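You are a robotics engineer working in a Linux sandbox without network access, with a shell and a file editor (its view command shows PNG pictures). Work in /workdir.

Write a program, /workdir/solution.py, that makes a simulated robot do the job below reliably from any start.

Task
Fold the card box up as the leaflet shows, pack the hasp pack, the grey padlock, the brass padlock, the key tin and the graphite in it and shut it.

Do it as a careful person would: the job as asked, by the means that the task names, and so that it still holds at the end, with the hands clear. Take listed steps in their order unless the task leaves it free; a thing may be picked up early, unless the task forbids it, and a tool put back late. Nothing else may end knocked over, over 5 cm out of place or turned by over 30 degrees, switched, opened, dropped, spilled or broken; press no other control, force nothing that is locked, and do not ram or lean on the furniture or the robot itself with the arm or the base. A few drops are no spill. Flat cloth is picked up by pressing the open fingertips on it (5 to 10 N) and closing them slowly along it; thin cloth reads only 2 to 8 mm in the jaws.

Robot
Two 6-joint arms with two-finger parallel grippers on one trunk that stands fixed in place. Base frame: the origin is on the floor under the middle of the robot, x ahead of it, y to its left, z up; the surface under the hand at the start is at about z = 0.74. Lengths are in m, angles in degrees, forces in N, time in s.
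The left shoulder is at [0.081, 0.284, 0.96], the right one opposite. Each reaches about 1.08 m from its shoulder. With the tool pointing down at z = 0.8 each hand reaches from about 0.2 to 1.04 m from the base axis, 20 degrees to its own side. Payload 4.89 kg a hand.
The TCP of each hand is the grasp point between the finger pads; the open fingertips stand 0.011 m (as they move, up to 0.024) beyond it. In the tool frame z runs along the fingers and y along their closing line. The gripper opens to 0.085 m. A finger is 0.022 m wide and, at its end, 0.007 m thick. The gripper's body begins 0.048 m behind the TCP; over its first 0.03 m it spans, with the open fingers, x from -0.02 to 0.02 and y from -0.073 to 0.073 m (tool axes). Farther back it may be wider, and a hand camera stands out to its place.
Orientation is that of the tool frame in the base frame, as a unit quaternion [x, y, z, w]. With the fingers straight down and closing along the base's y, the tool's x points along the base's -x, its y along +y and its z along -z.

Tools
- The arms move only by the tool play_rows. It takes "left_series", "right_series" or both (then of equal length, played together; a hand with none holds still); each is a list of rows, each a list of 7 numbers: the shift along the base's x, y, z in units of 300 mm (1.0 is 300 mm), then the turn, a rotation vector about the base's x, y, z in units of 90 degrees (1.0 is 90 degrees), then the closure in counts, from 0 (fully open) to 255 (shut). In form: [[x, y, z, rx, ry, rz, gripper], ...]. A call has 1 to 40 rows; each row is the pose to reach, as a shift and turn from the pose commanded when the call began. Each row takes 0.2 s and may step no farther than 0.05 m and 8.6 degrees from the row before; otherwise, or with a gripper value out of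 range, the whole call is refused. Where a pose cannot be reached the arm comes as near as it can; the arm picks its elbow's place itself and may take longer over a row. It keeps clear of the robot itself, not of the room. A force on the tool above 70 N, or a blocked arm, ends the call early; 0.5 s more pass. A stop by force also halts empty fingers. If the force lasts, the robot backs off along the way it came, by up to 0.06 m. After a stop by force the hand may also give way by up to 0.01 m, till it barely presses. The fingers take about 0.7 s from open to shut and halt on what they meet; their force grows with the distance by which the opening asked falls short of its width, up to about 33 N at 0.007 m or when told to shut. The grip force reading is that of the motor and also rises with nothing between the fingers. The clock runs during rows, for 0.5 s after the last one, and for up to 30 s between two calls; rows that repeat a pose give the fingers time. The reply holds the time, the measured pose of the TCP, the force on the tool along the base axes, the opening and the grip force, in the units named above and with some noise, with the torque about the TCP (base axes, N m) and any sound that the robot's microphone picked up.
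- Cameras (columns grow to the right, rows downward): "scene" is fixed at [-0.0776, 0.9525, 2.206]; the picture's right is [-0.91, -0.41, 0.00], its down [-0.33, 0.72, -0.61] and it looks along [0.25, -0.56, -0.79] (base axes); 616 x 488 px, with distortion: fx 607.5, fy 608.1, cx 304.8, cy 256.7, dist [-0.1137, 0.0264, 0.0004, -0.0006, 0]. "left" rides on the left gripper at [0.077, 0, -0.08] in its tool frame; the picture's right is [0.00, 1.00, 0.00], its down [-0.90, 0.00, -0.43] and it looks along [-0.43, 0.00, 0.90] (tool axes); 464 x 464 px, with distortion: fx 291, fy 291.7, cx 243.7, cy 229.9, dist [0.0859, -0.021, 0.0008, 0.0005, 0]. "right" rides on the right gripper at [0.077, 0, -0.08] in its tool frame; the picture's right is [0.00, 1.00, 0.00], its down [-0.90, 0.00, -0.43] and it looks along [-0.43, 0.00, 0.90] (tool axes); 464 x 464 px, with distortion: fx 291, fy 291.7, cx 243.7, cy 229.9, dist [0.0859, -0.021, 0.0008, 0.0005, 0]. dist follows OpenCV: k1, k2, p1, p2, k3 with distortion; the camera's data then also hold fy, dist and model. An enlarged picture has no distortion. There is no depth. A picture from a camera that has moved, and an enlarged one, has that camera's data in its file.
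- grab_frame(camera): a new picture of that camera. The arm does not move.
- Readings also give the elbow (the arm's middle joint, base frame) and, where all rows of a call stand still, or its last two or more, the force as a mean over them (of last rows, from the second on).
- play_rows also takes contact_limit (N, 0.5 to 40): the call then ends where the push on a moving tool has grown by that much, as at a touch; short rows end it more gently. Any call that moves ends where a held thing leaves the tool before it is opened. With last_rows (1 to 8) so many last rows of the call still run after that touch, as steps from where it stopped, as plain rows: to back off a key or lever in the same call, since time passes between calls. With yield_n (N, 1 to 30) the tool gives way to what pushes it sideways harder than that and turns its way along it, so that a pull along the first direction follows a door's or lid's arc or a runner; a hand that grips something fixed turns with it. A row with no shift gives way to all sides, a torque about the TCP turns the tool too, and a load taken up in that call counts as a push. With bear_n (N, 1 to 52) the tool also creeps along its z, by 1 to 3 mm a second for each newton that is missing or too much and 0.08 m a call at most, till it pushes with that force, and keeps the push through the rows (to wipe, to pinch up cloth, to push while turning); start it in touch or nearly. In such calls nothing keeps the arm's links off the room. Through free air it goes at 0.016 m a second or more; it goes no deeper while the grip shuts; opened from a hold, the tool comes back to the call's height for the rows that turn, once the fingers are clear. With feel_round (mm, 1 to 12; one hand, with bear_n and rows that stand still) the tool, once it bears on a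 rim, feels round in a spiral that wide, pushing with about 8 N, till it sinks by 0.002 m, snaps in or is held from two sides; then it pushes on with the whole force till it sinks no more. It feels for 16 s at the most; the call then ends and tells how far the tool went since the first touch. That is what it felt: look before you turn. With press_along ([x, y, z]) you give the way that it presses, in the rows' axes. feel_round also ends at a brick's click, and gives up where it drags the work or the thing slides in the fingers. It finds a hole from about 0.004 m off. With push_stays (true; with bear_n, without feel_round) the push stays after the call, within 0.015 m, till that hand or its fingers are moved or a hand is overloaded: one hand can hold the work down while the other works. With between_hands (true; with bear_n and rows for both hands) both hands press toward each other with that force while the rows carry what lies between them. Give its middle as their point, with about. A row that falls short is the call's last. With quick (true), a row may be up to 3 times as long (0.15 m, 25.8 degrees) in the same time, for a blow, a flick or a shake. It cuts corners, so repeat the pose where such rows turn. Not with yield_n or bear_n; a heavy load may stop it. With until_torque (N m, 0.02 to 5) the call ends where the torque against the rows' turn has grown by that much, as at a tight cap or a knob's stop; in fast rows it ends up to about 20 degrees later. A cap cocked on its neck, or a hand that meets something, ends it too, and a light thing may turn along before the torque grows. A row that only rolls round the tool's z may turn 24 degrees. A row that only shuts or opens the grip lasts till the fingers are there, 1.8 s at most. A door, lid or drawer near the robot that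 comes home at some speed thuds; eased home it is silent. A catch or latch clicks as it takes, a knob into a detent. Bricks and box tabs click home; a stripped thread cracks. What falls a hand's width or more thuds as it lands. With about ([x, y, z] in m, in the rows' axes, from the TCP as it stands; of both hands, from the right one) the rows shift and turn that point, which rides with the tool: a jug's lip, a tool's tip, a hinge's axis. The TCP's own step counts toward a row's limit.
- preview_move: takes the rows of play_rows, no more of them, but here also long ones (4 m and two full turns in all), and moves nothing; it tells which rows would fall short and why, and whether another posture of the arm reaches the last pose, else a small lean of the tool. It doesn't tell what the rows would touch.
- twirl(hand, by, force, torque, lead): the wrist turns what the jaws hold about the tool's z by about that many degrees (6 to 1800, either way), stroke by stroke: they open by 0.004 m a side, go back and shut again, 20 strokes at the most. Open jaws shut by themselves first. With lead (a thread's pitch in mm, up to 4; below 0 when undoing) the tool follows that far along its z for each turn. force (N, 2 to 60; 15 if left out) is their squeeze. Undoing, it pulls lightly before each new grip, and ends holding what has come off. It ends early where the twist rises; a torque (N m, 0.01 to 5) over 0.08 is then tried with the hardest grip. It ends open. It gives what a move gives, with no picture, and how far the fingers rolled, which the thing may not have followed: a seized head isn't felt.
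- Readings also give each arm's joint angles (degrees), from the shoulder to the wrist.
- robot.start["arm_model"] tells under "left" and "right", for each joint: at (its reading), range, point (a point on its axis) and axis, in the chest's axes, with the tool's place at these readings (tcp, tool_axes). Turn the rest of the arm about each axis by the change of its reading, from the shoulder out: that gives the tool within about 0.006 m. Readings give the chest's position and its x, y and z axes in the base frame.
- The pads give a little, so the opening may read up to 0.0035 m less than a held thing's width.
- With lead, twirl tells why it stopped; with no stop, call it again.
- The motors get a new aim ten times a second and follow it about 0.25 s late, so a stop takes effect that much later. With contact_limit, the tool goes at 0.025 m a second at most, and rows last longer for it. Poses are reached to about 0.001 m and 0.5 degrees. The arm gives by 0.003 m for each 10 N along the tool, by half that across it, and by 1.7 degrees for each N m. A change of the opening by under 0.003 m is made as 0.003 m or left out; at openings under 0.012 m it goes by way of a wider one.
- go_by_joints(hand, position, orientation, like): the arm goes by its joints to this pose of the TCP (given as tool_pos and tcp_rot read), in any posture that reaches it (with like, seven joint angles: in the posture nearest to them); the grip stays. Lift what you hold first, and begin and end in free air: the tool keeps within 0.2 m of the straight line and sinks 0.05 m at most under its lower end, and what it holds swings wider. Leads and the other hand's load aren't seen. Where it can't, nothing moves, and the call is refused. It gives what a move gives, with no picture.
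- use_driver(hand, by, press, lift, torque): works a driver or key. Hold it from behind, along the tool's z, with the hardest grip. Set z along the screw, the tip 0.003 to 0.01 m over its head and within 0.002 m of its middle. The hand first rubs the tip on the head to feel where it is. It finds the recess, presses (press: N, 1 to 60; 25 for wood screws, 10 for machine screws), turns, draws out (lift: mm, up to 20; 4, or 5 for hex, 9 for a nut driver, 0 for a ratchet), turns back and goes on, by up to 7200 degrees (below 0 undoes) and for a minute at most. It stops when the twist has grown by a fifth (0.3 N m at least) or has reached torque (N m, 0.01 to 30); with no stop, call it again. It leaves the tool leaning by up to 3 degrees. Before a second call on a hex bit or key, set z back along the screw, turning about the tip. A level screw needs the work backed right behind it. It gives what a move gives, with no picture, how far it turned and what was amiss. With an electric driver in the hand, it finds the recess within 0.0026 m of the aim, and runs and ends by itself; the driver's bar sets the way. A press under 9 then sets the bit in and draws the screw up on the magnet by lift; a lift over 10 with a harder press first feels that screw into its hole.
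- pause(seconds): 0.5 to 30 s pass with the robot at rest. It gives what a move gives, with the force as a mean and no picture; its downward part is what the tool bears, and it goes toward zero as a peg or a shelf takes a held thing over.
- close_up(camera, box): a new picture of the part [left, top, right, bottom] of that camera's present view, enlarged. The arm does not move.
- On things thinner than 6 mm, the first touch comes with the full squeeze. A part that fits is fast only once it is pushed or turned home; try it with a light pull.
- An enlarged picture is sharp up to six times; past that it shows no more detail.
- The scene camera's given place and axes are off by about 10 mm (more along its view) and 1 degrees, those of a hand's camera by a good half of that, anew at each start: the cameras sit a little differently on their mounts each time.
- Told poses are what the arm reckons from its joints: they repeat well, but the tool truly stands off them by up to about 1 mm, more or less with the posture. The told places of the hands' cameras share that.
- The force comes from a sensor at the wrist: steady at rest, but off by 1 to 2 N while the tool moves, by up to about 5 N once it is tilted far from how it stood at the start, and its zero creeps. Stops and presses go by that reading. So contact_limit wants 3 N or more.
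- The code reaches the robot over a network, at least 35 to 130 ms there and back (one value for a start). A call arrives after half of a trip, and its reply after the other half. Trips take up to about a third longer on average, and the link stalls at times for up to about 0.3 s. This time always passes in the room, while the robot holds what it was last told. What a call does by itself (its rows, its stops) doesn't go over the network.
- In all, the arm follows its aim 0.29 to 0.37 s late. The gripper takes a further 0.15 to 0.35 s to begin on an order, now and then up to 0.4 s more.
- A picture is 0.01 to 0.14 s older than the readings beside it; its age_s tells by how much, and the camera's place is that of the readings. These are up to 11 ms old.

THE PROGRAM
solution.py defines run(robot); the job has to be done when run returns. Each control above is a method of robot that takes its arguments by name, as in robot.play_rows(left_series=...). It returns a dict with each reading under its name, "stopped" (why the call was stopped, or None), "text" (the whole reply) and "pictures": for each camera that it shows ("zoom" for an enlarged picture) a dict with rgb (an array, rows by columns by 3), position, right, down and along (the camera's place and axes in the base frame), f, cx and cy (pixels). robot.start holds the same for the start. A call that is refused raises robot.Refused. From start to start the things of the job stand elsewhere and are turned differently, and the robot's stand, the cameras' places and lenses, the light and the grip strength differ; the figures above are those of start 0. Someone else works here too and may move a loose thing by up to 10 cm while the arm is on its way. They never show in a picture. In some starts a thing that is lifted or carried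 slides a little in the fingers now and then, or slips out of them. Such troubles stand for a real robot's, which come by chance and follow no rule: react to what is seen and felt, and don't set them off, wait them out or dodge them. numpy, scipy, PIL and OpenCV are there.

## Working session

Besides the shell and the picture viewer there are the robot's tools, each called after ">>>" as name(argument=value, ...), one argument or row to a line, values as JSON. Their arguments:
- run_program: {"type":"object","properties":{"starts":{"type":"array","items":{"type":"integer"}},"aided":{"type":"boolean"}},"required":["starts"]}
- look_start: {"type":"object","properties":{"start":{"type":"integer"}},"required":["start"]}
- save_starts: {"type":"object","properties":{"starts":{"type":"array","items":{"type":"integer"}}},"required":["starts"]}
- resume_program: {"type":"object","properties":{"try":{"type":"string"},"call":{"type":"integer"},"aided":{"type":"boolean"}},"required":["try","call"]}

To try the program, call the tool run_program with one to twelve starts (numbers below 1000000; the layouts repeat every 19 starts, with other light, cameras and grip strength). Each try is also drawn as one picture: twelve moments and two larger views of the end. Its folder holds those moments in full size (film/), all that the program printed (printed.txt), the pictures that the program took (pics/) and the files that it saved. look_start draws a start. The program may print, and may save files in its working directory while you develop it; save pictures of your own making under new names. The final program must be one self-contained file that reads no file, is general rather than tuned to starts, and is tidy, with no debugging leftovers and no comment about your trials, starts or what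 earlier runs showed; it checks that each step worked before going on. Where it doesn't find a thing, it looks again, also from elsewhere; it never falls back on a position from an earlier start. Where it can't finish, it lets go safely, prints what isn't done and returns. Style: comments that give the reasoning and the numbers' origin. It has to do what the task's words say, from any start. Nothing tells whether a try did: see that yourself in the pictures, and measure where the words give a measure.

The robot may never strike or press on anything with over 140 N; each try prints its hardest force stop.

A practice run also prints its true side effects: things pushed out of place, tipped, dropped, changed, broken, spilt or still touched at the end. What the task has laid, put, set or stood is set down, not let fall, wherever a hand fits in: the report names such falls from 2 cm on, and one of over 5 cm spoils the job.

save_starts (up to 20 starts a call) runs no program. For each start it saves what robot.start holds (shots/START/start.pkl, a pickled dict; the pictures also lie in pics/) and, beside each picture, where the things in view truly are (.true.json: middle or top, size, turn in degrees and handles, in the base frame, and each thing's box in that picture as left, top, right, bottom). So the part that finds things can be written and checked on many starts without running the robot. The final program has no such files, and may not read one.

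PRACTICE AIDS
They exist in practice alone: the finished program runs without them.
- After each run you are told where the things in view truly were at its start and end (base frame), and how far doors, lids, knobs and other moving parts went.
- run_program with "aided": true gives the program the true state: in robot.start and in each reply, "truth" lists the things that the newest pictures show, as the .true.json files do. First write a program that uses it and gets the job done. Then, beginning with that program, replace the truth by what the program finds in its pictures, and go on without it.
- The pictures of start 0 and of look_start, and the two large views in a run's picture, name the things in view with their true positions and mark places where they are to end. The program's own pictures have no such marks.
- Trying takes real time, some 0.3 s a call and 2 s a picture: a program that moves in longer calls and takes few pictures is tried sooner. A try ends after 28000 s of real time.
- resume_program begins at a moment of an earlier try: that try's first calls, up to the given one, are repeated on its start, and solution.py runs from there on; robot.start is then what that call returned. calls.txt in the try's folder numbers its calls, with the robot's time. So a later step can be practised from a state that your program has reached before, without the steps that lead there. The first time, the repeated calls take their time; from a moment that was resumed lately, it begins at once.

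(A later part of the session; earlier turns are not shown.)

```bash
cd /workdir && cat src/a_kin.py src/b_rig.py src/c_box.py
```

```text
import contextlib
import itertools
import re

import numpy as np
import cv2
from scipy.optimize import least_squares
from scipy.spatial import ConvexHull
from scipy.spatial.transform import Rotation

HANDS = ("left", "right")
UP = np.array([0.0, 0.0, 1.0])
TABLE = 740.0


class Trouble(Exception):
    """A step did not work out and cannot be mended."""


def unit(v):
    v = np.asarray(v, float)
    return v / np.linalg.norm(v)


def ray(angle):
    return np.array([np.cos(angle), np.sin(angle)])


def turn(rotvec):
    return cv2.Rodrigues(np.asarray(rotvec, float))[0]


def rotvec(matrix):
    return Rotation.from_matrix(matrix).as_rotvec()


def axes(fingers, camera):
    """Tool axes (columns) with z along `fingers` and the hand camera on the side `camera`."""
    z = unit(fingers)
    x = unit(camera - z * np.dot(camera, z))
    return np.column_stack([x, np.cross(z, x), z])


def tip_reach(gap):
    """How far the fingertips stand beyond the TCP: they swing on a 57.5 mm link,
    from the stated 11 mm when open to 24 mm when shut."""
    return np.sqrt(57.5 ** 2 - (gap / 2 - 5.5) ** 2) - 33.0


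def chain(a, b, radius, count):
    return np.column_stack([np.linspace(a, b, count), np.full(count, radius)])


def gripper_balls(gap):
    """Balls (x, y, z, radius; tool frame) that cover the gripper, its camera and its cable box."""
    tip, share = tip_reach(gap), gap / 85
    parts = [chain((0, 0, -190), (0, 0, -85), 42, 5), chain((45, 0, -115), (80, 0, -101), 25, 3),
             chain((-40, 0, -103), (-40, 0, -103), 27, 1)]
    for side in (-1, 1):
        knuckle = (0, side * (gap / 2 + 21), tip - 51)
        parts += [chain((0, side * (gap / 2 + 3), tip - 10), (0, side * (gap / 2 + 3), tip - 40), 11, 3),
                  chain(knuckle, (0, side * (53 + 8 * share), -64 - 24 * share), 14, 4),
                  chain((0, side * (gap / 2 + 6), tip - 52), (0, side * 13, -78), 19, 3)]
    return np.vstack(parts)


class Arm:
    """Kinematics of one arm, from the model that the robot tells at the start."""
    USED = [0, 1, 3, 4, 5, 6]

    def __init__(self, model, chest):
        self.zero = np.radians(model["at"])[self.USED]
        self.range = np.radians(model["range"])[self.USED]
        self.points = np.array(model["point"])[self.USED] * 1000 + chest
        self.base = self.points[0, :2]
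        self.axes = np.array([unit(a) for a in np.array(model["axis"])[self.USED]])
        self.tcp = np.array(model["tcp"]) * 1000 + chest
        self.tool = Rotation.from_matrix(np.array(model["tool_axes"]).T).as_matrix()

    def forward(self, q):
        R, t, points, dirs = np.eye(3), np.zeros(3), [], []
        for point, axis, change in zip(self.points, self.axes, q - self.zero):
            points.append(R @ point + t)
            dirs.append(R @ axis)
            R = R @ turn(axis * change)
            t = points[-1] - R @ point
        return R @ self.tcp + t, R @ self.tool, np.array(points), np.array(dirs)

    def solve(self, p, R, q):
        """Joint angles next to q that give the pose, or None."""
        for _ in range(40):
            at, tool, points, dirs = self.forward(q)
            error = np.r_[(p - at) / 300, cv2.Rodrigues(R @ tool.T)[0].ravel()]
            if np.abs(error).max() < 1e-3:
                return q
            J = np.hstack([np.cross(dirs, at - points) / 300, dirs]).T
            step = np.linalg.solve(J.T @ J + 1e-4 * np.eye(6), J.T @ error)
            q = q + step * min(1, 0.4 / np.abs(step).max())
        return None

    def within(self, q, spare=0):
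        """Whether all joints are off their stops, and by `spare` degrees more. The elbow has to stay well short
        of straight, and the robot stops it 4 degrees early when it folds."""
        low, high = np.radians([np.add([3, 3, 10 + 10 * spare, 3, 3, 3], spare), np.add([3, 3, 4.5, 3, 3, 3], spare)])
        return bool(np.all(q > self.range[:, 0] + low) and np.all(q < self.range[:, 1] - high))

    def balls(self, q, gap):
        """Balls (x, y, z, radius; base frame) that cover the arm and its gripper. Those of the upper arm
        take in the 16 mm that the robot keeps free round it."""
        at, tool, (_, shoulder, elbow, wrist1, wrist2, _), dirs = self.forward(q)
        inward = unit(wrist2 - wrist1)
        upper = elbow + inward * np.dot(shoulder - elbow, inward)
        wrist3 = at - tool[:, 2] * 242
        return np.vstack([chain(shoulder, upper, 76, 8), chain(upper, elbow, 76, 3), chain(elbow, wrist1, 42, 12),
                          chain(wrist1 - inward * 20, wrist2, 42, 5),
                          chain(wrist2 + unit(wrist2 - wrist3) * 25, wrist3, 42, 5),
                          chain(wrist3 - tool[:, 2] * 28, wrist3 + tool[:, 2] * 30, 42, 3), Pose(at, tool, gap).balls()])


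def ball_gap(a, b):
    return (np.linalg.norm(a[:, None, :3] - b[None, :, :3], axis=2) - a[:, None, 3] - b[None, :, 3]).min()


class Pose:
    """TCP position (mm, base frame), tool axes and jaw opening (mm)."""

    def __init__(self, p, R, gap):
        self.p, self.R, self.gap = np.asarray(p, float), R, gap

    @property
    def tip(self):
        return self.p + self.R[:, 2] * tip_reach(self.gap)

    def moved(self, shift=(0, 0, 0), gap=None):
        return Pose(self.p + shift, self.R, self.gap if gap is None else gap)

    def balls(self):
        balls = gripper_balls(self.gap)
        return np.column_stack([balls[:, :3] @ self.R.T + self.p, balls[:, 3]])


class Rig:
    """Both arms, driven by absolute poses instead of rows."""
    ROW_TURN = np.radians(8.3)      # just under the 8.6 degrees that a row may turn

    def __init__(self, robot):
        self.robot, self.reply = robot, robot.start
        chest = np.array(robot.start["chest position"]) * 1000
        self.arms = {h: Arm(robot.start["arm_model"][h], chest) for h in HANDS}
        self.aim = {h: self.measured(h) for h in HANDS}
        self.obstacles, self.clicks = [], 0

    def measured(self, hand):
        return Pose(np.array(self.reply[hand + "_tool_pos"]) * 1000,
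                    Rotation.from_quat(self.reply[hand + "_tcp_rot"]).as_matrix(), min(self.opening(hand), 85))

    def opening(self, hand):
        return self.reply[hand + "_finger_gap"] * 1000

    def force(self, hand):
        return np.array(self.reply.get(hand + "_mean force", self.reply[hand + "_contact_force"]), float)

    def joints(self, hand):
        return np.radians(self.reply[hand + "_joint angles"])[Arm.USED]

    def settle(self, hand):
        """Take the measured pose as the aim, after the robot has chosen the aim itself."""
        self.aim[hand] = self.measured(hand).moved(gap=self.aim[hand].gap)

    def line(self, hand, a, b, q, step):
        """Rows from pose a to pose b and their joint angles. The wrist rolls whichever way round
        its last joint allows."""
        arm = self.arms[hand]
        across = np.cross(a.R[:, 2], b.R[:, 2])
        swing = across / max(np.linalg.norm(across), 1e-9) * np.arccos(np.clip(a.R[:, 2] @ b.R[:, 2], -1, 1))
        short = rotvec((turn(swing) @ a.R).T @ b.R)[2]
        for roll in (short, short - np.copysign(2 * np.pi, short)):
            count = max(np.linalg.norm(b.p - a.p) / step, np.hypot(np.linalg.norm(swing), roll) / self.ROW_TURN)
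            count = max(1, int(np.ceil(count - 1e-6)))
            poses, angles, now = [], [], q
            for t in np.arange(1, count + 1) / count:
                pose = Pose(a.p + (b.p - a.p) * t, turn(swing * t) @ a.R @ turn(UP * roll * t),
                            a.gap + (b.gap - a.gap) * t)
                now = arm.solve(pose.p, pose.R, now)
                if now is None or not arm.within(now):
                    break
                poses.append(pose)
                angles.append(now)
            else:
                return poses, angles
        raise Trouble(f"the {hand} arm cannot reach {np.round(b.p)}")

    def plan(self, ways, step, state):
        """Rows (pose and joint angles) for the hands in `ways`, from `state`; all equally many."""
        rows = {}
        for hand, way in ways.items():
            rows[hand] = [state[hand]]
            for goal in way:
                pose, q = rows[hand][-1]
                rows[hand] += zip(*self.line(hand, pose, goal, q, step))
        count = max(map(len, rows.values()))
        return {h: (r + r[-1:] * (count - len(r)))[1:] for h, r in rows.items()}

    def state(self):
        return {h: (self.aim[h], self.joints(h)) for h in HANDS}

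    def clearance(self, stages, step=45):
        """Row by row, the room (mm) between the arms, or an arm and an obstacle, if these moves were made in turn."""
        state, rooms = self.state(), []
        for ways in stages:
            for row in zip(*[[(h, r) for r in rows] for h, rows in self.plan(ways, step, state).items()]):
                state.update(row)
                balls = {h: self.arms[h].balls(q, pose.gap) for h, (pose, q) in state.items()}
                rooms.append(min([ball_gap(*balls.values())] + [room(balls[h]) for room in self.obstacles for h in ways]))
        return rooms

    def room_for(self, poses):
        """The same for one pose of each hand; -50 if an arm cannot take its pose with something to spare."""
        balls = []
        for hand, pose in poses.items():
            arm = self.arms[hand]
            q = arm.solve(pose.p, pose.R, self.joints(hand))
            if q is None or not arm.within(np.r_[q[:5], np.angle(np.exp(1j * q[5]))], 1.5):
                return -50
            balls.append(arm.balls(q, pose.gap))
        return min(ball_gap(*balls), *(room(part) for room in self.obstacles for part in balls))

    def can(self, stages):
        with contextlib.suppress(Trouble):
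            return min(self.clearance(stages)) > 5
        return False

    def move(self, ways, step=45, rest=0, carrying=False, **options):
        """Run each hand along its list of poses, `step` mm a row, then stand for `rest` rows.
        Gives the robot's reason if it stopped early."""
        room = min(self.clearance([ways], step))
        if room < 6: log("   !! room", round(room))  # dev
        if room < 0:
            raise Trouble("there is no room for the arms")
        rows = {h: [pose for pose, _ in r + r[-1:] * rest] for h, r in self.plan(ways, step, self.state()).items()}
        count = max(map(len, rows.values()))
        first = 0
        while first < count:
            last = min(first + 40, count)
            # A call ends before it has turned a hand by half a turn, where a rotation vector flips.
            while any(np.linalg.norm(rotvec(pose.R @ self.aim[h].R.T)) > 2.9
                      for h in rows for pose in rows[h][first:last]):
                last -= 1
            series = {h + "_series": [self.row(h, pose) for pose in rows[h][first:last]] for h in rows}
            self.reply = self.robot.play_rows(**series, **options)
            self.clicks += str(self.reply.get("heard")).count("click")
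            self.aim.update({h: rows[h][last - 1] for h in rows})
            stop = self.reply["stopped"] or self.shortfall(rows)
            if stop:
                for h in rows:
                    self.settle(h)
                if carrying or "left the tool" not in stop:
                    return stop
                # Card that springs out of the fingers is no loss: go on with the row that was cut short.
                last = first + int(re.search(r"row (\d+)", stop).group(1)) - 1
                for h in rows:
                    rows[h].insert(last, rows[h][max(last - 1, 0)])
                count += 1
            first = last
        return None

    def shortfall(self, hands):
        """An arm that cannot reach a pose is not stopped; only the reply's text tells of it."""
        for hand in hands:
            if f"{hand} hand out of reach" in self.reply["text"]:
                log("   !! short", hand, self.measured(hand).p - self.aim[hand].p, re.findall(r"out of reach.*", self.reply["text"])[0][45:150])  # dev
                if np.linalg.norm(self.measured(hand).p - self.aim[hand].p) > 3:
                    return f"the {hand} arm fell short"
        return None

    def go(self, ways, **options):
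        """A move that has no reason to stop early."""
        stop = self.move(ways, **options)
        if stop:
            raise Trouble(stop)

    def wait(self, seconds):
        self.reply = self.robot.pause(seconds=seconds)

    def row(self, hand, pose):
        aim = self.aim[hand]
        return [*map(float, (pose.p - aim.p) / 300), *map(float, rotvec(pose.R @ aim.R.T) / (np.pi / 2)),
                int(round(np.clip(255 * (1 - pose.gap / 85), 0, 255)))]


def band(*rows):
    """An outline that is symmetric in x, from its (half width, y) rows."""
    return [(x, y) for x, y in rows] + [(-x, y) for x, y in rows[::-1]]


# The flat blank, measured in the box's frame. For each panel: the panel that it hangs on, a point on its
# crease, the way out from that crease, and its outline. The card is 3 mm thick and bends about its middle.
CARD = 3.0
PANELS = {
    "floor": (None, (0, 0), (0, 1), band((101.3, -89), (101.3, 89))),
    "front wall": ("floor", (0, 89), (0, 1), band((102.5, 89), (102.5, 137.9))),
    "wall top": ("front wall", (0, 137.9), (0, 1), band((100, 137.9), (99.6, 144.7))),
    "inner wall": ("wall top", (0, 144.7), (0, 1), band((99.6, 144.7), (96.5, 193))),
    "back wall": ("floor", (0, -89), (0, -1), band((102.5, -138.4), (102.5, -89))),
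    "lid": ("back wall", (0, -138.4), (0, -1), band((97.5, -307), (97.5, -138.4))),
    "tuck": ("lid", (0, -307), (0, -1), band((80.5, -348), (92.5, -307))),
}
SIDES = {"far": 1, "near": -1}
PANELS.update({
    f"{side} {name}": (parent.format(side), np.multiply(point, (s, 1)), np.multiply(out, (s, 1)),
                       np.multiply(outline, (s, 1)))
    for side, s in SIDES.items() for name, parent, point, out, outline in (
        ("side", "floor", (101.3, 0), (1, 0), [(101.3, -86), (150.8, -86), (150.8, 86), (101.3, 86)]),
        ("front ear", "{} side", (0, 86), (0, 1), [(104, 86), (149, 86), (149, 125), (139, 146), (104, 146)]),
        ("back ear", "{} side", (0, -86), (0, -1), [(104, -86), (149, -86), (149, -123), (139, -143), (104, -143)]),
        ("wing", "lid", (97.5, 0), (1, 0), [(97.5, -144.5), (108, -148), (120, -159.5), (130, -173.5),
                                            (138.3, -191), (138.3, -285), (97.5, -301)]))})


def folded(angles):
    """Each panel's corners (face, corner, xyz) in the box's frame, with the creases at these angles."""
    moves, corners = {None: (np.eye(3), np.zeros(3))}, {}
    for name, (parent, point, out, outline) in PANELS.items():
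        R, t = moves[parent]
        pivot = np.array([*point, CARD / 2])
        bent = R @ turn(np.array([out[1], -out[0], 0]) * np.radians(angles.get(name, 0)))
        moves[name] = bent, R @ pivot + t - bent @ pivot
        flat = np.array([[(x, y, z) for x, y in outline] for z in (0, CARD)])
        corners[name] = flat @ bent.T + moves[name][1]
    return corners


def lid_point(wall, lid, along, inward=0):
    """The point `along` the lid from its crease and `inward` off it, with the two creases at these angles."""
    wall, total = np.radians([wall, wall + lid])
    out, z = 49.4 * ray(wall) + along * ray(total) + inward * ray(total + np.pi / 2)
    return np.array([0, -89 - out, CARD / 2 + z])


class Frame:
    """The box's own frame: origin on the table under the middle of its floor, y toward the front wall
    and x toward the side that is farther from the robot. The blank is symmetric in x, so a blank that
    lies turned round simply gets a mirrored frame."""

    def __init__(self, x, y, heading, mirrored=None):
        self.origin, self.heading = np.array([x, y, TABLE]), heading
        front = np.array([*ray(heading), 0])
        self.mirrored = bool(front[1] < 0) if mirrored is None else mirrored
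        self.axes = np.array([np.cross(front, UP) * (-1 if self.mirrored else 1), front, UP])

    def moved(self, dx, dy, degrees):
        return Frame(*(self.origin[:2] + (dx, dy)), self.heading + np.radians(degrees), self.mirrored)

    def way_to(self, goal):
        move = np.r_[(goal.origin - self.origin)[:2], np.degrees(np.angle(np.exp(1j * (goal.heading - self.heading))))]
        return [self.moved(*move * share) for share in np.linspace(0, 1, 7)]

    def near(self, other, distance):
        """Whether both ends of the blank are within this distance of where they are in the other frame."""
        ends = [(0, 150, 0), (0, -300, 0)]
        return np.linalg.norm(self.point(ends) - other.point(ends), axis=1).max() < distance

    def point(self, p):
        return self.origin + np.asarray(p, float) @ self.axes

    def vector(self, v):
        return np.asarray(v, float) @ self.axes

    def local(self, p):
        return (np.asarray(p, float) - self.origin) @ self.axes.T

    def adopt(self, pose, old):
        """The pose that stands to this frame as `pose` does to the frame `old`."""
        return Pose(self.point(old.local(pose.p)), turn(UP * (self.heading - old.heading)) @ pose.R, pose.gap)

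    def pose(self, tip, camera, lean=(0, 0), gap=0):
        """The pose with the middle of the fingertips at `tip`, the hand leaning toward x and y by
        `lean` (degrees) and its camera on the side `camera`."""
        fingers = -self.vector([*np.tan(np.radians(lean)), 1])
        R = axes(fingers, self.vector([*camera, 0]))
        return Pose(self.point(tip) - R[:, 2] * tip_reach(gap), R, gap)
```

```bash
cd /workdir && cat src/f_work.py src/i_run.py src/dev1.py
```

```text
class Worker:
    """Seeing and getting about: what every step of the job needs."""

    def __init__(self, robot):
        self.robot, self.rig = robot, Rig(robot)
        self.cameras = {hand: Camera() for hand in HANDS}
        self.box = self.room = self.front = self.back = None
        self.bent = {}      # the creases' angles as they are believed to be

    def top(self):
        return max(panel[..., 2].max() for panel in folded(self.bent).values())

    @staticmethod
    def over(pose, height):
        return pose.moved(UP * max(0, TABLE + height - pose.tip[2]))

    def travel(self, goals, height=None):
        """Up, across and down to the goals: together where there is room, else in turn or round each other."""
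        height = max(self.top() + 35, 70) if height is None else height
        best, most = None, 0
        for level, aside, order in itertools.product((height, max(height, 300)), (0, 70, 150), (None, HANDS, HANDS[::-1])):
            out = {h: np.array([0, aside if h == "left" else -aside, 0]) for h in goals}
            up = {h: self.over(self.rig.aim[h], level) for h in goals}
            down = {h: [self.over(goal, level), goal] for h, goal in goals.items()}
            stages = [{h: [up[h]] + down[h] for h in goals}]
            if aside:
                stages = [{h: [up[h], up[h].moved(out[h])] for h in goals},
                          {h: [down[h][0].moved(out[h])] for h in goals}, down]
            if order:
                if len(goals) == 1:
                    continue
                stages = [{h: ways[h]} for ways in stages for h in order]
            try:
                rooms = self.rig.clearance(stages)
            except Trouble:
                continue
            if min(rooms) > most:
                best, most = stages, min(rooms) + 2
            # No way can have more room than there is at its ends.
            if min(rooms) > max(min(20, rooms[0] - 3, rooms[-1] - 3), 0):
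                break
        if best is None:
            raise Trouble("no free way was found for the arms")
        for ways in best:
            self.rig.go(ways, rest=1)
        for hand in goals:
            self.rig.settle(hand)

    def stand_clear(self):
        """Lets go of any card, draws the fingers back the way they point and lifts both hands."""
        for hand in HANDS:
            aim = self.rig.aim[hand]
            if aim.tip[2] < TABLE + 250:
                loose = aim.moved(gap=min(self.rig.opening(hand) + 12, 85))
                drawn = loose.moved(-aim.R[:, 2] * 60)
                for way in ([loose, loose], [drawn, self.over(drawn, 260)]):
                    with contextlib.suppress(Trouble):
                        self.rig.move({hand: way}, step=20, rest=1)
                self.rig.settle(hand)

    @staticmethod
    def eye(spot, height, side=(-1, 0, 0), tilt=20):
        """The open hand's pose that has its camera `height` over `spot`, on that side of the fingers. The
        camera squints at them by 25 degrees, so with a tilt of 20 it looks nearly straight down."""
        R = axes(np.sin(np.radians(tilt)) * np.array(side) - np.cos(np.radians(tilt)) * UP, np.array(side))
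        return Pose(np.array([*spot[:2], TABLE + height]) - R @ (77, 0, -80), R, 85)

    def snap(self, hand):
        return View(self.robot.grab_frame(camera=hand)["pictures"][hand], self.cameras[hand], self.rig.opening(hand))

    def views_from(self, goals, height=None):
        self.travel(goals, height)
        return [self.snap(hand) for hand in goals]

    def overview(self, shift):
        """From 470 mm up the two cameras take in all of the table that the arms can work on."""
        return self.views_from({"right": self.eye((520 + shift, -260 - shift), 470),
                                "left": self.eye((520 + shift, 170 + shift), 470)}, 300)

    def survey(self):
        """Finds the blank, learns the cameras' errors from it and maps the table."""
        views = [View(self.robot.start["pictures"][hand], self.cameras[hand]) for hand in HANDS]
        for shift in (0, -90, 90):
            views = self.overview(shift) + views
            rough = search_box(views[:2], Frame(500, -150, 0), {}, 180)
            self.box = Frame(*rough.origin[:2], rough.heading)
            self.front, self.back = HANDS[::-1] if self.box.mirrored else HANDS
            # A mount's error turns with the hand and the blank does not, so rolled views tell them apart;
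            # a low view tells the mount's shift from its tilt.
            close = []
            for away, height, side, tilt in ((230, 410, 1, 0), (110, 410, -1, 20), (170, 200, -1, 20)):
                goals = {hand: self.eye(self.box.point((0, -77 + e * away, 0)), height, self.box.vector((0, e * side, 0)), tilt)
                         for hand, e in ((self.front, 1), (self.back, -1))}
                try:
                    close += self.views_from(goals, 290)
                except Trouble:
                    for hand in HANDS:
                        with contextlib.suppress(Trouble):
                            self.travel(self.both({hand: goals[hand]}), 290)
                            close.append(self.snap(hand))
            close += self.views_from(self.look_poses(), 285)
            self.box, _, agree, share = fit_box(views[:2] + close, self.box, {}, calibrate=True)
            log("   survey", agree, round(share, 2), len(close), *[c.mount for c in self.cameras.values()])  # dev
            if share < 0.7 or agree < 400:
                for camera in self.cameras.values():
                    camera.mount[:] = 0
                continue
            for camera in self.cameras.values():
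                camera.gains *= np.mean([view.cast(self.box) for view in close if view.camera is camera], 0)
            views = [View(view.picture, view.camera) for view in views + close]
            with contextlib.suppress(Trouble):
                self.room = Room(views)
                self.rig.obstacles.append(lambda balls: (self.room.from_leaflet(balls[:, :3]) - balls[:, 3]).min())
                self.compare()  # dev
                return
        raise Trouble("the blank, the leaflet or the board was not found")

    def look_poses(self, shift=0, over=(30, -250)):
        """One camera over the box's floor and one over its lid. At that height an arm reaches 730 mm;
        a camera that stays short looks ahead instead, so that the fingers do not hide the far side."""
        poses = {}
        for hand, y in zip((self.front, self.back), over):
            spot = self.box.point((20 + shift, y, 0))[:2]
            out = spot - self.rig.arms[hand].base
            short = out * max(0, 1 - 730 / np.linalg.norm(out))
            poses[hand] = self.eye(spot - short, 400 - shift, tilt=17 - np.degrees((short[0] - shift) / 400))
        return poses

    def aside(self, hand):
        """A pose out of the other hand's way, from which the camera still sees the box."""
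        return self.eye(self.box.origin + (0, 300 if hand == "left" else -300, 0), 400)

    def both(self, poses):
        return {hand: poses.get(hand) or self.aside(hand) for hand in HANDS}

    def make_out(self, views, loose=()):
        """Finds the box in the views, and the angles of the creases `loose`. Tells whether it did."""
        # A back wall that has been laid flat again creeps up a little. The outline cannot tell an ear's angle.
        restless = ["back wall"] if self.bent.get("back wall", 90) < 20 else []
        fitted = list(dict.fromkeys(name for name in (*loose, *restless) if not name.endswith("ear")))
        fits = []
        for search in (False, True):
            box = search_box(views, self.box, self.bent, 45) if search else self.box
            box, bent, agree, share = fit_box(views, box, self.bent, restless)
            if loose:
                for name in loose * min(len(loose), 2):
                    bent[name] = scan_crease(views, box, bent, name)
                box, bent, agree, share = fit_box(views, box, bent, fitted)
            fits.append((agree, share, box, bent))
            if share > 0.85:
                break
        agree, share, box, bent = max(fits, key=lambda fit: fit[0])
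        log("   look", [(a, round(s, 2)) for a, s, *_ in fits], {name: round(bent[name]) for name in (*loose, *restless)})  # dev
        if agree < 50 or share < 0.6:
            return False
        self.box, self.bent = box, bent
        self.compare()  # dev
        return True

    def look(self, *loose):
        """Looks at the box from above, if need be from other places too."""
        for shift in (0, -60, 50):
            with contextlib.suppress(Trouble):
                if self.make_out(self.views_from(self.look_poses(shift)), loose):
                    return
        if not self.make_out(self.overview(0), loose):
            raise Trouble("the box was not found")

    def in_place(self):
        """Whether the box is still where it was seen, judged from where the hands are."""
        return unmoved([self.snap(hand) for hand in HANDS], self.box, self.bent)

    def arrive(self, goals, *later):
        """Brings the hands to poses at the box, with room for the poses that come `later`. The box may be moved
        while they are on their way, so they stop just over it for a glance, and look afresh if that leaves a doubt."""
        planned, still = self.box, False
        for doubts in range(5):
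            if len(goals) == 2:
                self.make_room([{**goals, **change} for change in ({}, *later)], planned)
            poses = {hand: self.box.adopt(pose, planned) for hand, pose in goals.items()}
            self.travel(self.both({hand: self.over(pose, max(self.top() + 22, 45)) for hand, pose in poses.items()}))
            if still or self.in_place():
                return self.rig.go({hand: [pose] for hand, pose in poses.items()}, step=5, contact_limit=10)
            before = self.box
            self.look()
            still = doubts and self.box.near(before, 3)
        raise Trouble("the box does not stay in its place")

    def hand_for(self, side):
        """The hand that works a flap on this side, and which way along the box's y its arm is. The left arm
        cannot reach all of the far side, and the near side lies too close to the right arm's base."""
        hand = "right" if side == "far" else "left"
        return hand, 1 if hand == self.front else -1

    def pinch(self, side, box, gap=34, height=25):
        hand, d = self.hand_for(side)
        return {hand: box.pose((SIDES[side] * 102.5, 0, height), (0, d), gap=gap)}

    def handles(self, box):
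        """The sides that stand and that a hand could pinch, if the box were at this place."""
        return [side for side in SIDES if self.bent.get(f"{side} side", 0) > 70 and self.bent.get("lid", 0) < 30
                and self.rig.room_for(self.both(self.pinch(side, box))) > 4]

    def best_place(self, stances, planned):
        """The place that best suits the stances, which are given for the box at the place `planned`, and a side
        to slide it there by. None if it had better stay."""
        room, now, handles = self.room, self.box, self.handles(self.box)
        rim = rim_points(folded(self.bent))[0][0, ::3]
        balls = np.vstack([pose.balls() for stance in stances for pose in stance.values()])
        middles, radii = planned.local(balls[:, :3]), balls[:, 3]
        low = [(hand, planned.local(pose.tip)) for stance in stances for hand, pose in stance.items()
               if pose.tip[2] < TABLE + 12]

        def free(box):
            return min(room.from_leaflet(box.point(rim)).min() - 6, room.from_board(box.point(rim)).min())

        def lack(box):
            """The mm that are missing between things, or between the table's edge and what has to be on it."""
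            hands, standing = box.point(middles), box.point([tip for _, tip in low] + [(-101, 89, 0), (-101, -89, 0)])
            return np.maximum([12 - free(box), 15 - room.on_table(standing).min(),
                               *(10 - (gap(hands) - radii).min() for gap in (room.from_leaflet, room.from_board))], 0).sum()

        def squeeze(box):
            """The same for the arms, down at the box and over it."""
            return max(0, *(9 - self.rig.room_for(self.both({hand: box.adopt(pose, planned).moved(UP * up)
                                                             for hand, pose in stance.items()}))
                            for stance in stances for up in (0, 70)))

        def off(box):
            """Squarely before the robot, and a little to the right, both arms reach every part. A hard touch
            nearer than 345 mm to its base can set an arm shaking."""
            near = [345 - np.linalg.norm(box.point(tip)[:2] - self.rig.arms[hand].base) for hand, tip in low]
            return np.abs(box.point((0, -77, 0))[:2] - (500, -235)) @ (0.3, 0.15) + 90 * abs(box.axes[1, 0]) + max([0] + near)

        # Each mm that is missing costs 10, and a slide has to gain 40.
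        best, limit = None, 10 * (lack(now) + squeeze(now)) + off(now) - 40
        if not handles or limit < 10:
            return None
        square = np.degrees(np.angle(np.exp(1j * (np.pi / (-2 if now.mirrored else 2) - now.heading))))
        places = [now.moved(x - now.origin[0], y - now.origin[1], square + degrees)
                  for x in range(400, 581, 10) for y in range(-380, -19, 20) for degrees in range(-20, 21, 4)]
        for cost, place in sorted(((10 * lack(place) + off(place), place) for place in places), key=lambda pair: pair[0]):
            if cost >= limit:
                break
            if min(map(free, now.way_to(place))) >= min(free(now) - 1, 5):
                cost += 10 * squeeze(place)
                sides = cost < limit and [side for side in self.handles(place) if side in handles]
                if sides:
                    best, limit = (place, sides[0]), cost
        log("   goal", best and (best[0].origin[:2], round(np.degrees(best[0].heading)), best[1], (best[0].origin - now.origin)[:2]), "lack", round(lack(now)), round(squeeze(now)), round(off(now)), "->", round(limit))  # dev
        return best

    def make_room(self, stances, planned):
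        """Slides the box, by a pinch on a side, if the hands would be short of room or reach where it is."""
        for _ in range(3):
            choice = self.best_place(stances, planned)
            if choice is None:
                return
            goal, side = choice
            hand = self.hand_for(side)[0]
            self.arrive(self.pinch(side, self.box))
            self.rig.go({hand: [self.pinch(side, self.box, 0)[hand]]}, rest=1)
            self.rig.go({hand: [self.pinch(side, box, 0, 25.5)[hand] for box in self.box.way_to(goal)]}, step=15, rest=1)
            self.box = goal
            self.rig.go({hand: [self.pinch(side, goal)[hand]]}, rest=2)
            self.look()
            if self.box.near(goal, 6):
                return

    def touch_step(self, hand, pose):
        """The mm a row at which to meet the table. Near its base an arm takes a touch badly above 4 mm a second."""
        return 0.8 if np.linalg.norm(pose.p[:2] - self.rig.arms[hand].base) < 345 else 2

    def press(self, hand, pose, newtons):
        """Goes to the pose, creeps down until the hand bears with this force, and keeps it up."""
        self.rig.go({hand: [pose]}, rest=2, bear_n=newtons, press_along=[0, 0, -1], push_stays=True)
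        self.rig.settle(hand)

    def hold(self, hand, against=(0, 0), newtons=45):
        """Presses the card to the table and keeps pressing. With a friction of 0.4, 45 N stand up to a
        push of 15 N; the hand also leans 7 N into the push that is to come from `against`."""
        aim = self.rig.aim[hand]
        down = aim.moved(-UP * (aim.tip[2] - TABLE + 2))
        self.rig.go({hand: [down]}, step=self.touch_step(hand, down))
        self.press(hand, down, newtons)
        # Sideways the arm gives 1 mm for every 3 N.
        excess = self.rig.force(hand) * (1, 1, 0) + 7 * self.box.vector([*against, 0])
        self.press(hand, self.rig.aim[hand].moved(excess / 3), newtons)
        log("   hold", self.box.axes @ self.rig.force(hand), self.box.local(self.rig.measured(hand).tip))  # dev
        for _ in range(4):
            if self.rig.force(hand)[2] > 0.7 * newtons:
                return
            self.press(hand, self.rig.aim[hand], newtons)
        raise Trouble("the card is not held down")

    def release(self, hand):
        self.rig.go({hand: [self.rig.aim[hand].moved(UP * 25)]}, step=13, rest=1)
        self.rig.settle(hand)

    def repeat(self, act, done, tries=4):
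        """Does `act` until `done` says that it has worked."""
        for attempt in range(tries):
            try:
                act(attempt)
            except Trouble as trouble:
                print("Starting the step again:", trouble)
                self.stand_clear()
            if done():
                return
        raise Trouble(f"it did not work in {tries} attempts")


def run(robot):
    job = Packer(robot)
    steps = job.steps()
    try:
        while steps:
            steps[0][1]()
            steps.pop(0)
        print("The box is folded, packed and shut.")
    except (Trouble, robot.Refused) as trouble:
        print(f"Stopped, because {trouble}. Not done: {', '.join(name for name, _ in steps)}.")
    job.stand_clear()


# ---------------- dev harness ----------------
import pickle, time, base64, traceback, zlib
np.set_printoptions(precision=1,suppress=True,linewidth=200)
LOG=open('log.txt','w')
def log(*a): print(*a,file=LOG,flush=True)
def true_frame(d):
    ps=[];ls=[]
    L={'card box front wall':(0,89),'card box back wall':(0,-89),'card box left side':(101.3,0),'card box right side':(-101.3,0)}
    for n,l in L.items():
        if n in d: ps.append(d[n]['pivot'][:2]); ls.append(l)
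    if 'card box' in d: ps.append(d['card box']['centre'][:2]); ls.append((0,0))
    if 'card box lid' in d and 'card box back wall' in d and abs(d['card box back wall']['now'])<3:
        ps.append(d['card box lid']['pivot'][:2]); ls.append((0,-138.4))
        if abs(d['card box lid']['now'])<3: ps.append(d['card box lid']['centre'][:2]); ls.append((0,-222.7))
    if len(ps)<2: return None
    P=np.array(ps)@[1,1j]*1000; Lc=np.array(ls)@[1,1j]
    r=np.sum((P-P.mean())*np.conj(Lc-Lc.mean())); r/=abs(r); o=P.mean()-r*Lc.mean()
    return Frame(o.real,o.imag,np.angle(r)+np.pi/2)
class Proxy:
    def __init__(s,r):
        s.r=r; s.n=0; s.start=dict(r.start); s.Refused=r.Refused; s.truth={}; s.pics=0; s.kept={}
    def __getattr__(s,k):
        def f(**kw):
            t=getattr(s.r,k)(**kw); s.n+=1
            if k!='grab_frame':
                s.truth={}
                if t.get('stopped'): log('   STOP',t['stopped'][:200])
                if t.get('heard'): log('   HEARD',t['heard'])
            else:
                s.truth.update({x['name']:x for x in t.get('truth') or []})
                s.kept[s.n]=(kw['camera'],{k:v for k,v in t['pictures'][kw['camera']].items() if k!='rgb'},t.get('truth'),s.job.box and dict(s.job.box.__dict__),dict(s.job.bent),s.job.rig.opening(kw['camera']))
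            return t
        return f
SHORT={'lid':'lid','lid flap':'tuck'}
def angles(job):
    out=[]; known=job.__dict__.setdefault('known',{})
    for n,t in job.robot.truth.items():
        if n.startswith('card box') and 'now' in t:
            m=n[9:]; m=SHORT.get(m) or ''.join(w[0] for w in m.split())
            if abs(t['now']-known.get(m,0))>1.5: out.append(f"{m}={t['now']:.0f}"); known[m]=t['now']
    return ' '.join(out)
def compare(job):
    B=true_frame(job.robot.truth)
    if B is not None:
        log(f"   [{job.rig.reply['clock']:.0f}s #{job.robot.n}] true at",job.box.local(B.origin)[:2],'%.1f'%((np.degrees(B.heading-job.box.heading)+180)%360-180),angles(job))
def show(job,tag,cam):
    g=job.rig
    if SHOW: job.robot.grab_frame(camera=cam)
    log(f"   [{g.reply['clock']:.0f}s #{job.robot.n}]",tag,'FL',job.box.axes@g.force('left'),'FR',job.box.axes@g.force('right'),angles(job))
def compare_item(job,item,found):
    t=job.robot.truth.get(item.name); s=''
    if t and found:
        a=np.radians(t['yaw']+(90 if item.shackle else 0)); c=np.array(t['centre'][:2])*1000-ray(a)*item.shackle/2
        per=360 if item.shackle else 180; e=found[0][:2]-c
        s='err %.1f %.1f %.0f tilt %s'%(e@ray(a),e@ray(a+np.pi/2),0 if item.disc else (np.degrees(found[1]-a)+per/2)%per-per/2,t.get('tilt'))
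    log(f'   #{job.robot.n} spot',item.name,found and (job.box.local(found[0]),round(found[2],2)),s)
Worker.compare,Worker.show,Worker.compare_item=compare,show,compare_item
def dump(job):
    return dict(box=job.box and job.box.__dict__,room=job.room and job.room.__dict__,bent=job.bent,seen=job.seen,inside=job.inside,cams={h:c.__dict__ for h,c in job.cameras.items()},model=job.robot.start['arm_model'])
def restore(job,st):
    job.box=Frame.__new__(Frame); job.box.__dict__.update(st['box']); job.room=Room.__new__(Room); job.room.__dict__.update(st['room'])
    job.bent,job.seen,job.inside=dict(st['bent']),dict(st['seen']),list(st.get('inside',[]))
    for h,c in st['cams'].items(): job.cameras[h].__dict__.update(c)
    job.front,job.back=HANDS[::-1] if job.box.mirrored else HANDS
    job.rig.obstacles.append(lambda balls: (job.room.from_leaflet(balls[:, :3]) - balls[:, 3]).min())
def run(robot):
    global print
    robot=Proxy(robot); first=0; t0=time.time()
    print=lambda *a,file=None,flush=None: LOG.write(' '.join(map(str,a))+'\n') and LOG.flush()
    if STATE:
        st=pickle.loads(zlib.decompress(base64.b64decode(STATE))); first=st['step']; robot.n=st['call']
        robot.start={**robot.pause(seconds=0.5),'arm_model':st['model']}
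    job=robot.job=Packer(robot)
    if STATE: restore(job,st)
    try:
        for k,(name,step) in list(enumerate(job.steps()))[first:LAST]:
            pickle.dump({**dump(job),'step':k,'call':robot.n},open(f'state{k}.pkl','wb'))
            log(f"== {k} {name} #{robot.n} {job.rig.reply['clock']:.0f}s real {time.time()-t0:.0f}")
            HOOK(job,k)
            step()
        log('DONE',job.rig.reply['clock'],round(time.time()-t0))
    except Exception:
        log('FAILED',traceback.format_exc()[-700:])
    pickle.dump(robot.kept,open('kept.pkl','wb'))
    job.stand_clear()
def HOOK(job,k): pass
TRACE=False
```

```bash
cd /workdir && cat src/g_fold.py
```

```text
def sweep(a, b, step):
    """Angles from a to b degrees, in radians."""
    return np.radians(np.linspace(a, b, int(abs(b - a) / step) + 2))


class Folder(Worker):
    """The folds of the leaflet. A crease keeps about 0.6 of the angle that it is bent to, if it is held
    there for some seconds, so each flap is bent far past its place while the other hand holds the card down.

    Flaps are worked with the back of a shut finger, because open fingers curl in under a push. That back is
    5.7 mm off the tool's axis at the tip and steps out to 12.7 mm at 6.5 mm above it."""
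    PAD, STEP = 5.7, (12.7, 6.5)

    def flap_poses(self, hinge, out, camera):
        """Gives poses of the shut hand by how far out from the hinge, and how high, its tip is."""
        def at(outward, height):
            return self.box.pose([*(np.array(hinge) + np.array(out) * outward), height], camera)
        return at

    def pry(self, hand, at, length, start, newtons=16, easing=(15, 50)):
        """Lifts a flap that lies at `start` degrees. The finger stands on the table and pushes the edge with
        15 N, so that friction carries it up along its arc. Gives how far out of place the edge was felt."""
        rig, start = self.rig, start if start > 7 else 0
        out, zero = unit(at(1, 0).p - at(0, 0).p), rig.force(hand)
        span, rise = length * ray(np.radians(start))
        rig.go({hand: [at(length + 9, 3)]}, step=4)
        rig.go({hand: [at(length + 9, -1.5)]}, step=1, rest=1)
        table = -1.5 + max(0.3 * (rig.force(hand) - zero)[2], 0.5)      # the arm gives 0.3 mm a newton
        log("   table", round(table, 1), self.box.axes @ (rig.force(hand) - zero))  # dev
        reach = span - newtons / 2
        for _ in range(3):
            rig.go({hand: [at(self.PAD + reach, table - 0.5)]}, step=4)
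            push = (rig.force(hand) - zero) @ out
            slid = (rig.measured(hand).p - at(self.PAD, 0).p) @ out + 1.5 - span
            log("   push", round(push, 1), round(reach, 1), "slid", round(slid, 1), self.box.axes @ rig.force(hand))  # dev
            if push > newtons - 2:
                break
            reach -= min(4, (newtons - push) / 1.7)      # finger and arm together give 1 mm for 1.7 N
        if push < 8 and not start:
            raise Trouble("the flap's edge was not felt")
        way = []
        for a in sweep(start + 3, 82, 6):
            # From 15 degrees on the flap needs ever less of the push, and the tip moves down its face.
            short = np.interp(np.degrees(a), easing, [span + slid - reach, 3])
            sink = np.interp(np.degrees(a), [10, 50], [0, 5])
            way.append(at(self.PAD + slid + (length - short) * np.cos(a) + 1.5 * np.sin(a),
                          table + (length - 1) * np.sin(a) - sink - rise))
        rig.go({hand: way}, step=8)
        self.show("pried", hand)  # dev
        rig.go({hand: [at(length * 0.6, length - 4), at(length + 8, length - 6), at(length + 12, 8)]}, step=12)
        return 0 if start else slid

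    def crease(self, hand, at, length, slid, peak, seconds):
        """Pushes a flap that stands at 25 degrees or more over to `peak`, holds it and lets it come back."""
        def pushing(a):
            if a < np.pi / 2:
                return at(*(length * ray(a) + (slid + 13.5, -15)))
            # Past the upright the finger's lowest corner bears on the flap, 11 mm from its edge.
            normal = ray(a - np.pi / 2)
            corner = min([(-self.PAD, 0), (-self.STEP[0], self.STEP[1])], key=lambda c: normal @ c)
            return at(*((slid, CARD / 2) + (length - 11) * ray(a) + CARD / 2 * normal - corner))

        self.rig.go({hand: [pushing(a) for a in sweep(30, peak, 10)]}, step=12, rest=1)
        self.rig.wait(seconds)
        self.show("peak", hand)  # dev
        self.rig.go({hand: [pushing(a) for a in sweep(peak, 75, 15)] + [at(length * 0.5 + 18, length + 12)]}, step=12)

    def fold(self, name, hand, along, camera, holding, peak, least):
        """Folds a flap, with the finger `along` its crease, until it stays at `least` degrees."""
        _, hinge, out, outline = PANELS[name]
        length = np.max(np.subtract(outline, hinge) @ out)
        at = self.flap_poses(hinge + along * np.abs(out)[::-1], out, camera)
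        holder = HANDS[hand == "left"]

        def act(attempt):
            angle = self.bent.get(name, 0)
            self.arrive({hand: at(length + 9, 10), holder: self.box.pose(*holding)},
                        {hand: at(length + 12, 0)}, {hand: at(-25, 25)})
            self.hold(holder, out)
            slid = self.pry(hand, at, length, angle) if angle < 25 else 0
            self.bent[name] = 0.58 * peak
            self.crease(hand, at, length, slid, peak + 5 * (angle > least - 20), 10)
            self.release(holder)

        def done():
            self.look(name)
            return self.bent[name] >= least

        self.repeat(act, done)

    def side(self, side):
        s, (hand, d) = SIDES[side], self.hand_for(side)
        # The floor stops the ears, and with them the side, at about 150 degrees.
        self.fold(f"{side} side", hand, 35 * d, (0, d), ((-38 * s, -50 * d, 10), (0, -d), (0, -18 * d), 50), 156, 76)
        self.bent.update({f"{side} {end} ear": -12 for end in ("front", "back")})

    def sides(self):
        """The side with more room goes first. It is then a handle to bring the blank to a better place."""
        room = {"far": self.room.from_leaflet(self.box.point((180, 35 * self.hand_for("far")[1], 5))),
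                "near": self.room.on_table(self.box.point((-160, 35 * self.hand_for("near")[1], 0))) - 15}
        log("   side room", room)  # dev
        first, second = sorted(SIDES, key=room.get, reverse=True)
        try:
            self.side(first)
        except Trouble:
            first, second = second, first
            self.side(first)
        self.side(second)

    def ears(self, end):
        """The inner finger's back sweeps each ear in, while the outer finger passes outside the side wall.
        The jaws then narrow, so that the pad keeps the wall up while the ear is bent on to 155 degrees."""
        e = 1 if end == "front" else -1
        hand, holder = (self.front, self.back)[::e]
        names = {f"{side} {end} ear": s for side, s in SIDES.items()}

        def jaws(s, inner, outer, y, z=16, lean=0):
            return self.box.pose((s * (inner + outer) / 2, e * y, z), (0, e), (s * lean, 0), outer - inner)

        def fold_in(name, s):
            # Folding the side has splayed the ear, by up to 30 degrees.
            outside = np.abs(folded({**self.bent, name: -30})[name][..., 0]).max() + self.STEP[0]
            self.arrive({hand: jaws(s, outside, outside, 126),
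                         holder: self.box.pose((0, -60 if e > 0 else 35, 10), (0, -e), (0, -20 * e), 60)},
                        {hand: jaws(s, 64, 116, 72)})
            self.hold(holder)
            # Leaning outward, the finger meets the ear low down. A push high up would tip the side
            # in instead, and the ear would jam on the card under it.
            self.rig.go({hand: [jaws(s, *a) for a in ((100, 118, 132, 10, 6), (75, 118, 122, 10, 6))]}, step=12, rest=2)
            self.show("ear mid", hand)  # dev
            self.rig.go({hand: [jaws(s, *a) for a in ((66, 118, 104, 13, 3), (64, 116, 72))]}, step=12)
            self.rig.go({hand: [jaws(s, 77, 104, 66)]}, rest=3)
            self.rig.go({hand: [jaws(s, 77, 104, 48)]}, step=8, rest=1)
            self.show("ear peak", hand)  # dev
            self.rig.go({hand: [jaws(s, *a) for a in ((77, 104, 70), (66, 116, 76), (66, 116, 104), (66, 116, 112, 75))]}, step=14)
            self.bent[name] = 83
            self.release(holder)

        def act(attempt):
            for name, s in names.items():
                if self.bent[name] < 65:
                    fold_in(name, s)

        def done():
            self.look(*names)
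            return all(self.bent[name] >= 65 for name in names)

        self.repeat(act, done)

    def front_wall(self):
        """Raises the front wall by its free end and rolls that over the ears until its tabs click in."""
        hand, rig = self.front, self.rig
        at = self.flap_poses((0, 141.3), (0, 1), (-1, 0))
        creases = ("front wall", "wall top", "inner wall")

        def jaws(inner, outer):
            """The pose with the two fingertips at these (y, z)."""
            (y, z), across = np.add(inner, outer) / 2, np.subtract(outer, inner)
            lean = -np.degrees(np.arctan2(across[1], across[0]))
            return self.box.pose((-45, y, z), (-1, 0), (0, lean), np.linalg.norm(across))

        def touch(wall, top, total):
            """Where a fingertip bears on the inner wall, for these angles of the wall, its top and all three."""
            wall, top, total = np.radians([wall, wall + top, total])
            hinge = np.array([89, CARD / 2]) + 48.9 * ray(wall) + 6.8 * ray(top)
            if total < np.radians(95):
                return hinge + 48 * ray(total) + (13.5, -15)
            normal = ray(total - np.pi / 2)
            corner = min([(0, 0), (-self.PAD, 0), (-self.STEP[0], self.STEP[1])], key=lambda c: normal @ c)
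            return hinge + 35 * ray(total) + CARD / 2 * normal - corner

        def push_over():
            # Each crease takes a share of the bend by its leverage; the shut fingers follow that shape.
            way = [touch(*a) for a in ((0, 10, 40), (3, 15, 60), (10, 20, 78), (20, 22, 94), (35, 23, 115),
                                       (55, 24, 140), (70, 22, 162))]
            rig.go({hand: [jaws(p, p) for p in [(205, 16)] + way]}, step=7, rest=5)
            # The inner finger keeps the end down while the outer one opens out, well round the wall. The jaws
            # follow up to 0.75 s later than the arm, so they get a head start and the arm goes slowly.
            tip = way[-1] - (4, 0)
            rig.go({hand: [jaws(tip, tip + (12, -1))]}, step=2, rest=2)
            rig.go({hand: [jaws(tip, (140, 62))]}, step=2.5, rest=2)
            rig.go({hand: [jaws(tip, outer) for outer in ((138, 30), (118, 30), (102.9, 38))]}, step=4, rest=2)

        def roll_in():
            way = [jaws(touch(90, top, total), (91, z)) for top, total, z in
                   ((22, 182, 36), (22, 197, 32), (22, 215, 28), (25, 232, 24), (32, 247, 20), (45, 260, 17))]
            rig.go({hand: way + [jaws((79.5, 16), (90.5, 16))]}, step=3, rest=3)
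            self.bent.update(zip(creases, (90, 92, 88)))
            self.show("rolled", hand)  # dev

        def lock():
            # The pinch leaves the tabs 4 mm above their slots. The other hand presses the wall's top,
            # and they snap in as the pinch eases.
            def top(z):
                return self.box.pose((63, 84, z), (0, -1), (14, -22))

            self.travel({self.back: top(66)}, 75)
            rig.go({self.back: [top(46)]}, step=3, rest=1)
            for newtons in (40, 46, 52):
                rig.go({hand: [rig.aim[hand].moved(gap=0)]}, rest=2)
                self.press(self.back, rig.aim[self.back], newtons)
                rig.go({hand: [rig.aim[hand].moved(gap=11)]}, rest=2)
                self.show(f"press {newtons} clicks {rig.clicks} {self.box.local(rig.measured(self.back).tip)}", hand)  # dev
                if rig.clicks:
                    break

        def act(attempt):
            wall, _, inner = (self.bent.get(name, 0) for name in creases)
            holding = {self.back: self.box.pose((0, -60, 10), (0, -1), (0, -12), 60)}
            rolled = wall + inner > 75
            if rolled and wall < 40:
                # The inner wall has taken all of the bend, so the wall is raised by its own edge.
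                edge = self.flap_poses((0, 89), (0, 1), (-1, 0))
                self.arrive({hand: edge(66, 10), **holding})
                self.hold(self.back, (0, 1))
                self.crease(hand, edge, 53, self.pry(hand, edge, 57, wall) if wall < 25 else 0, 89, 10)
                self.release(self.back)
                return
            if wall >= 80:
                # It is wedged in place, but its tabs are not home.
                self.arrive({hand: jaws((64, 16), (98, 16))})
                rig.go({hand: [jaws((79.5, 16), (90.5, 16))]}, step=3, rest=2)
            else:
                # A wall that has been rolled before leans half open, and is taken between the fingers.
                outer = np.array([102 + 49 * np.cos(np.radians(wall)), 28])
                self.arrive({hand: jaws(outer + (-66, 50), outer) if rolled else at(61, 10), **holding},
                            {hand: at(64, 0)}, {hand: jaws((72, 67), (138, 30))}, {hand: jaws((56, 60), (91, 36))})
                self.hold(self.back, (0, 1))
                zero = rig.force(hand)
                if rolled:
                    rig.go({hand: [jaws((56, 72), (102.9, 38))]}, step=4, rest=1)
                else:
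                    # Whichever crease yields first takes all of the bend. A hard push makes it the outermost.
                    if inner < 25:
                        self.pry(hand, at, 52, inner, 23, (45, 82))
                    push_over()
                roll_in()
                # The doubled wall pushes back with 12 N or more, one that has got away with 3 N.
                missed = np.linalg.norm(rig.force(hand) - zero) < 6
                self.release(self.back)
            if wall >= 80 or not missed:
                lock()
            rig.go({hand: [rig.aim[hand].moved(gap=30)]}, rest=3)
            rig.go({hand: [jaws((70, 90), (100, 90))]}, step=10)
            self.release(self.back)

        def done():
            self.bent.update(zip(creases, (90, 92, 88)))
            self.look("front wall")
            if self.bent["front wall"] < 80:
                self.bent.update({"wall top": 10, "inner wall": 90})
                self.look("front wall", "inner wall")
                return False
            return rig.clicks

        rig.clicks = 0
        self.repeat(act, done, 6)
        self.bent["front wall"] = 90
        self.bent.update({f"{side} {name}": 89 for side in SIDES for name in ("side", "front ear")})

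    def tuck(self):
        """The tuck is the handle to raise the back wall by. It is left at about 67 degrees: from there a
        finger can steer it into the box, where it then bears on the front wall and keeps the lid shut."""
        self.fold("tuck", self.back, 0, (-1, 0), ((0, -175, 10), (0, 1), (0, 20), 60), 112, 55)

    def back_wall(self, end):
        """Swings the back wall upright by the tuck and brings it back to `end` degrees."""
        hand, rig = self.back, self.rig

        def held(wall, lag=0.25, gap=0, depth=18):
            """The pinch on the tuck. The hand turns by the share `lag` less than the wall does."""
            tuck = self.bent["tuck"] - wall * lag
            a = np.radians(tuck)
            tip = lid_point(wall, 0, 168.6 + depth * np.cos(a), depth * np.sin(a)) - (20, 0, 0)
            return self.box.pose(tip, (-1, 0), (0, wall + tuck - 90), gap)

        def swing(a, b, lag):
            return {hand: [held(wall, lag) for wall in np.degrees(sweep(a, b, 10))]}

        def act(attempt):
            start = self.bent.get("back wall", 0)
            self.arrive({hand: held(start, 0, 36, 50), self.front: self.box.pose((0, -10, 16), (0, -1), (0, 35), 60)},
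                        {hand: held(0, 0)}, {hand: held(80, 0.45)})
            self.hold(self.front, newtons=15)
            # The lid's crease takes some of the bend, so the wall is upright at 98 degrees. An arm that
            # has to reach across the box gets less far, and only with its hand steeper.
            peak, lag = next((option for option in ((98, 0.25), (95, 0.35), (88, 0.45), (80, 0.45))
                              if rig.can([swing(start, *option)])), (70, 0.45))
            rig.go({hand: [held(start, 0, 36)]}, step=15)
            rig.go({hand: [held(start, 0)]}, rest=1)
            rig.go(swing(start, peak, lag), step=20, rest=1, carrying=True)
            self.show(f"raised {peak}", hand)  # dev
            raised.append(attempt)
            if end:
                rig.wait(6 + 10 * attempt)
            rig.go(swing(peak, end + 20, lag), step=20)
            rig.go({hand: [held(end, 0)]}, step=20, rest=0 if end else 15)
            rig.go({hand: [held(end, 0, 40)]}, rest=2)
            rig.go({hand: [held(end, 0, 40, 80)]})
            self.bent["back wall"] = end
            self.release(self.front)

        def done():
            self.look("back wall")
            return raised and (self.bent["back wall"] > 22 if end else self.bent["back wall"] < 20)

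        raised = []
        self.repeat(act, done)

    def wings(self):
        """The wings have to stand square or a little more, or they meet the sides when the lid comes down."""
        for side, s in SIDES.items():
            hand, d = self.hand_for(side)
            self.fold(f"{side} wing", hand, -235 + 30 * d, (0, d),
                      ((-25 * s, -232 - 53 * d, 10), (0, -d), (0, -20 * d), 50), 164, 86)
```

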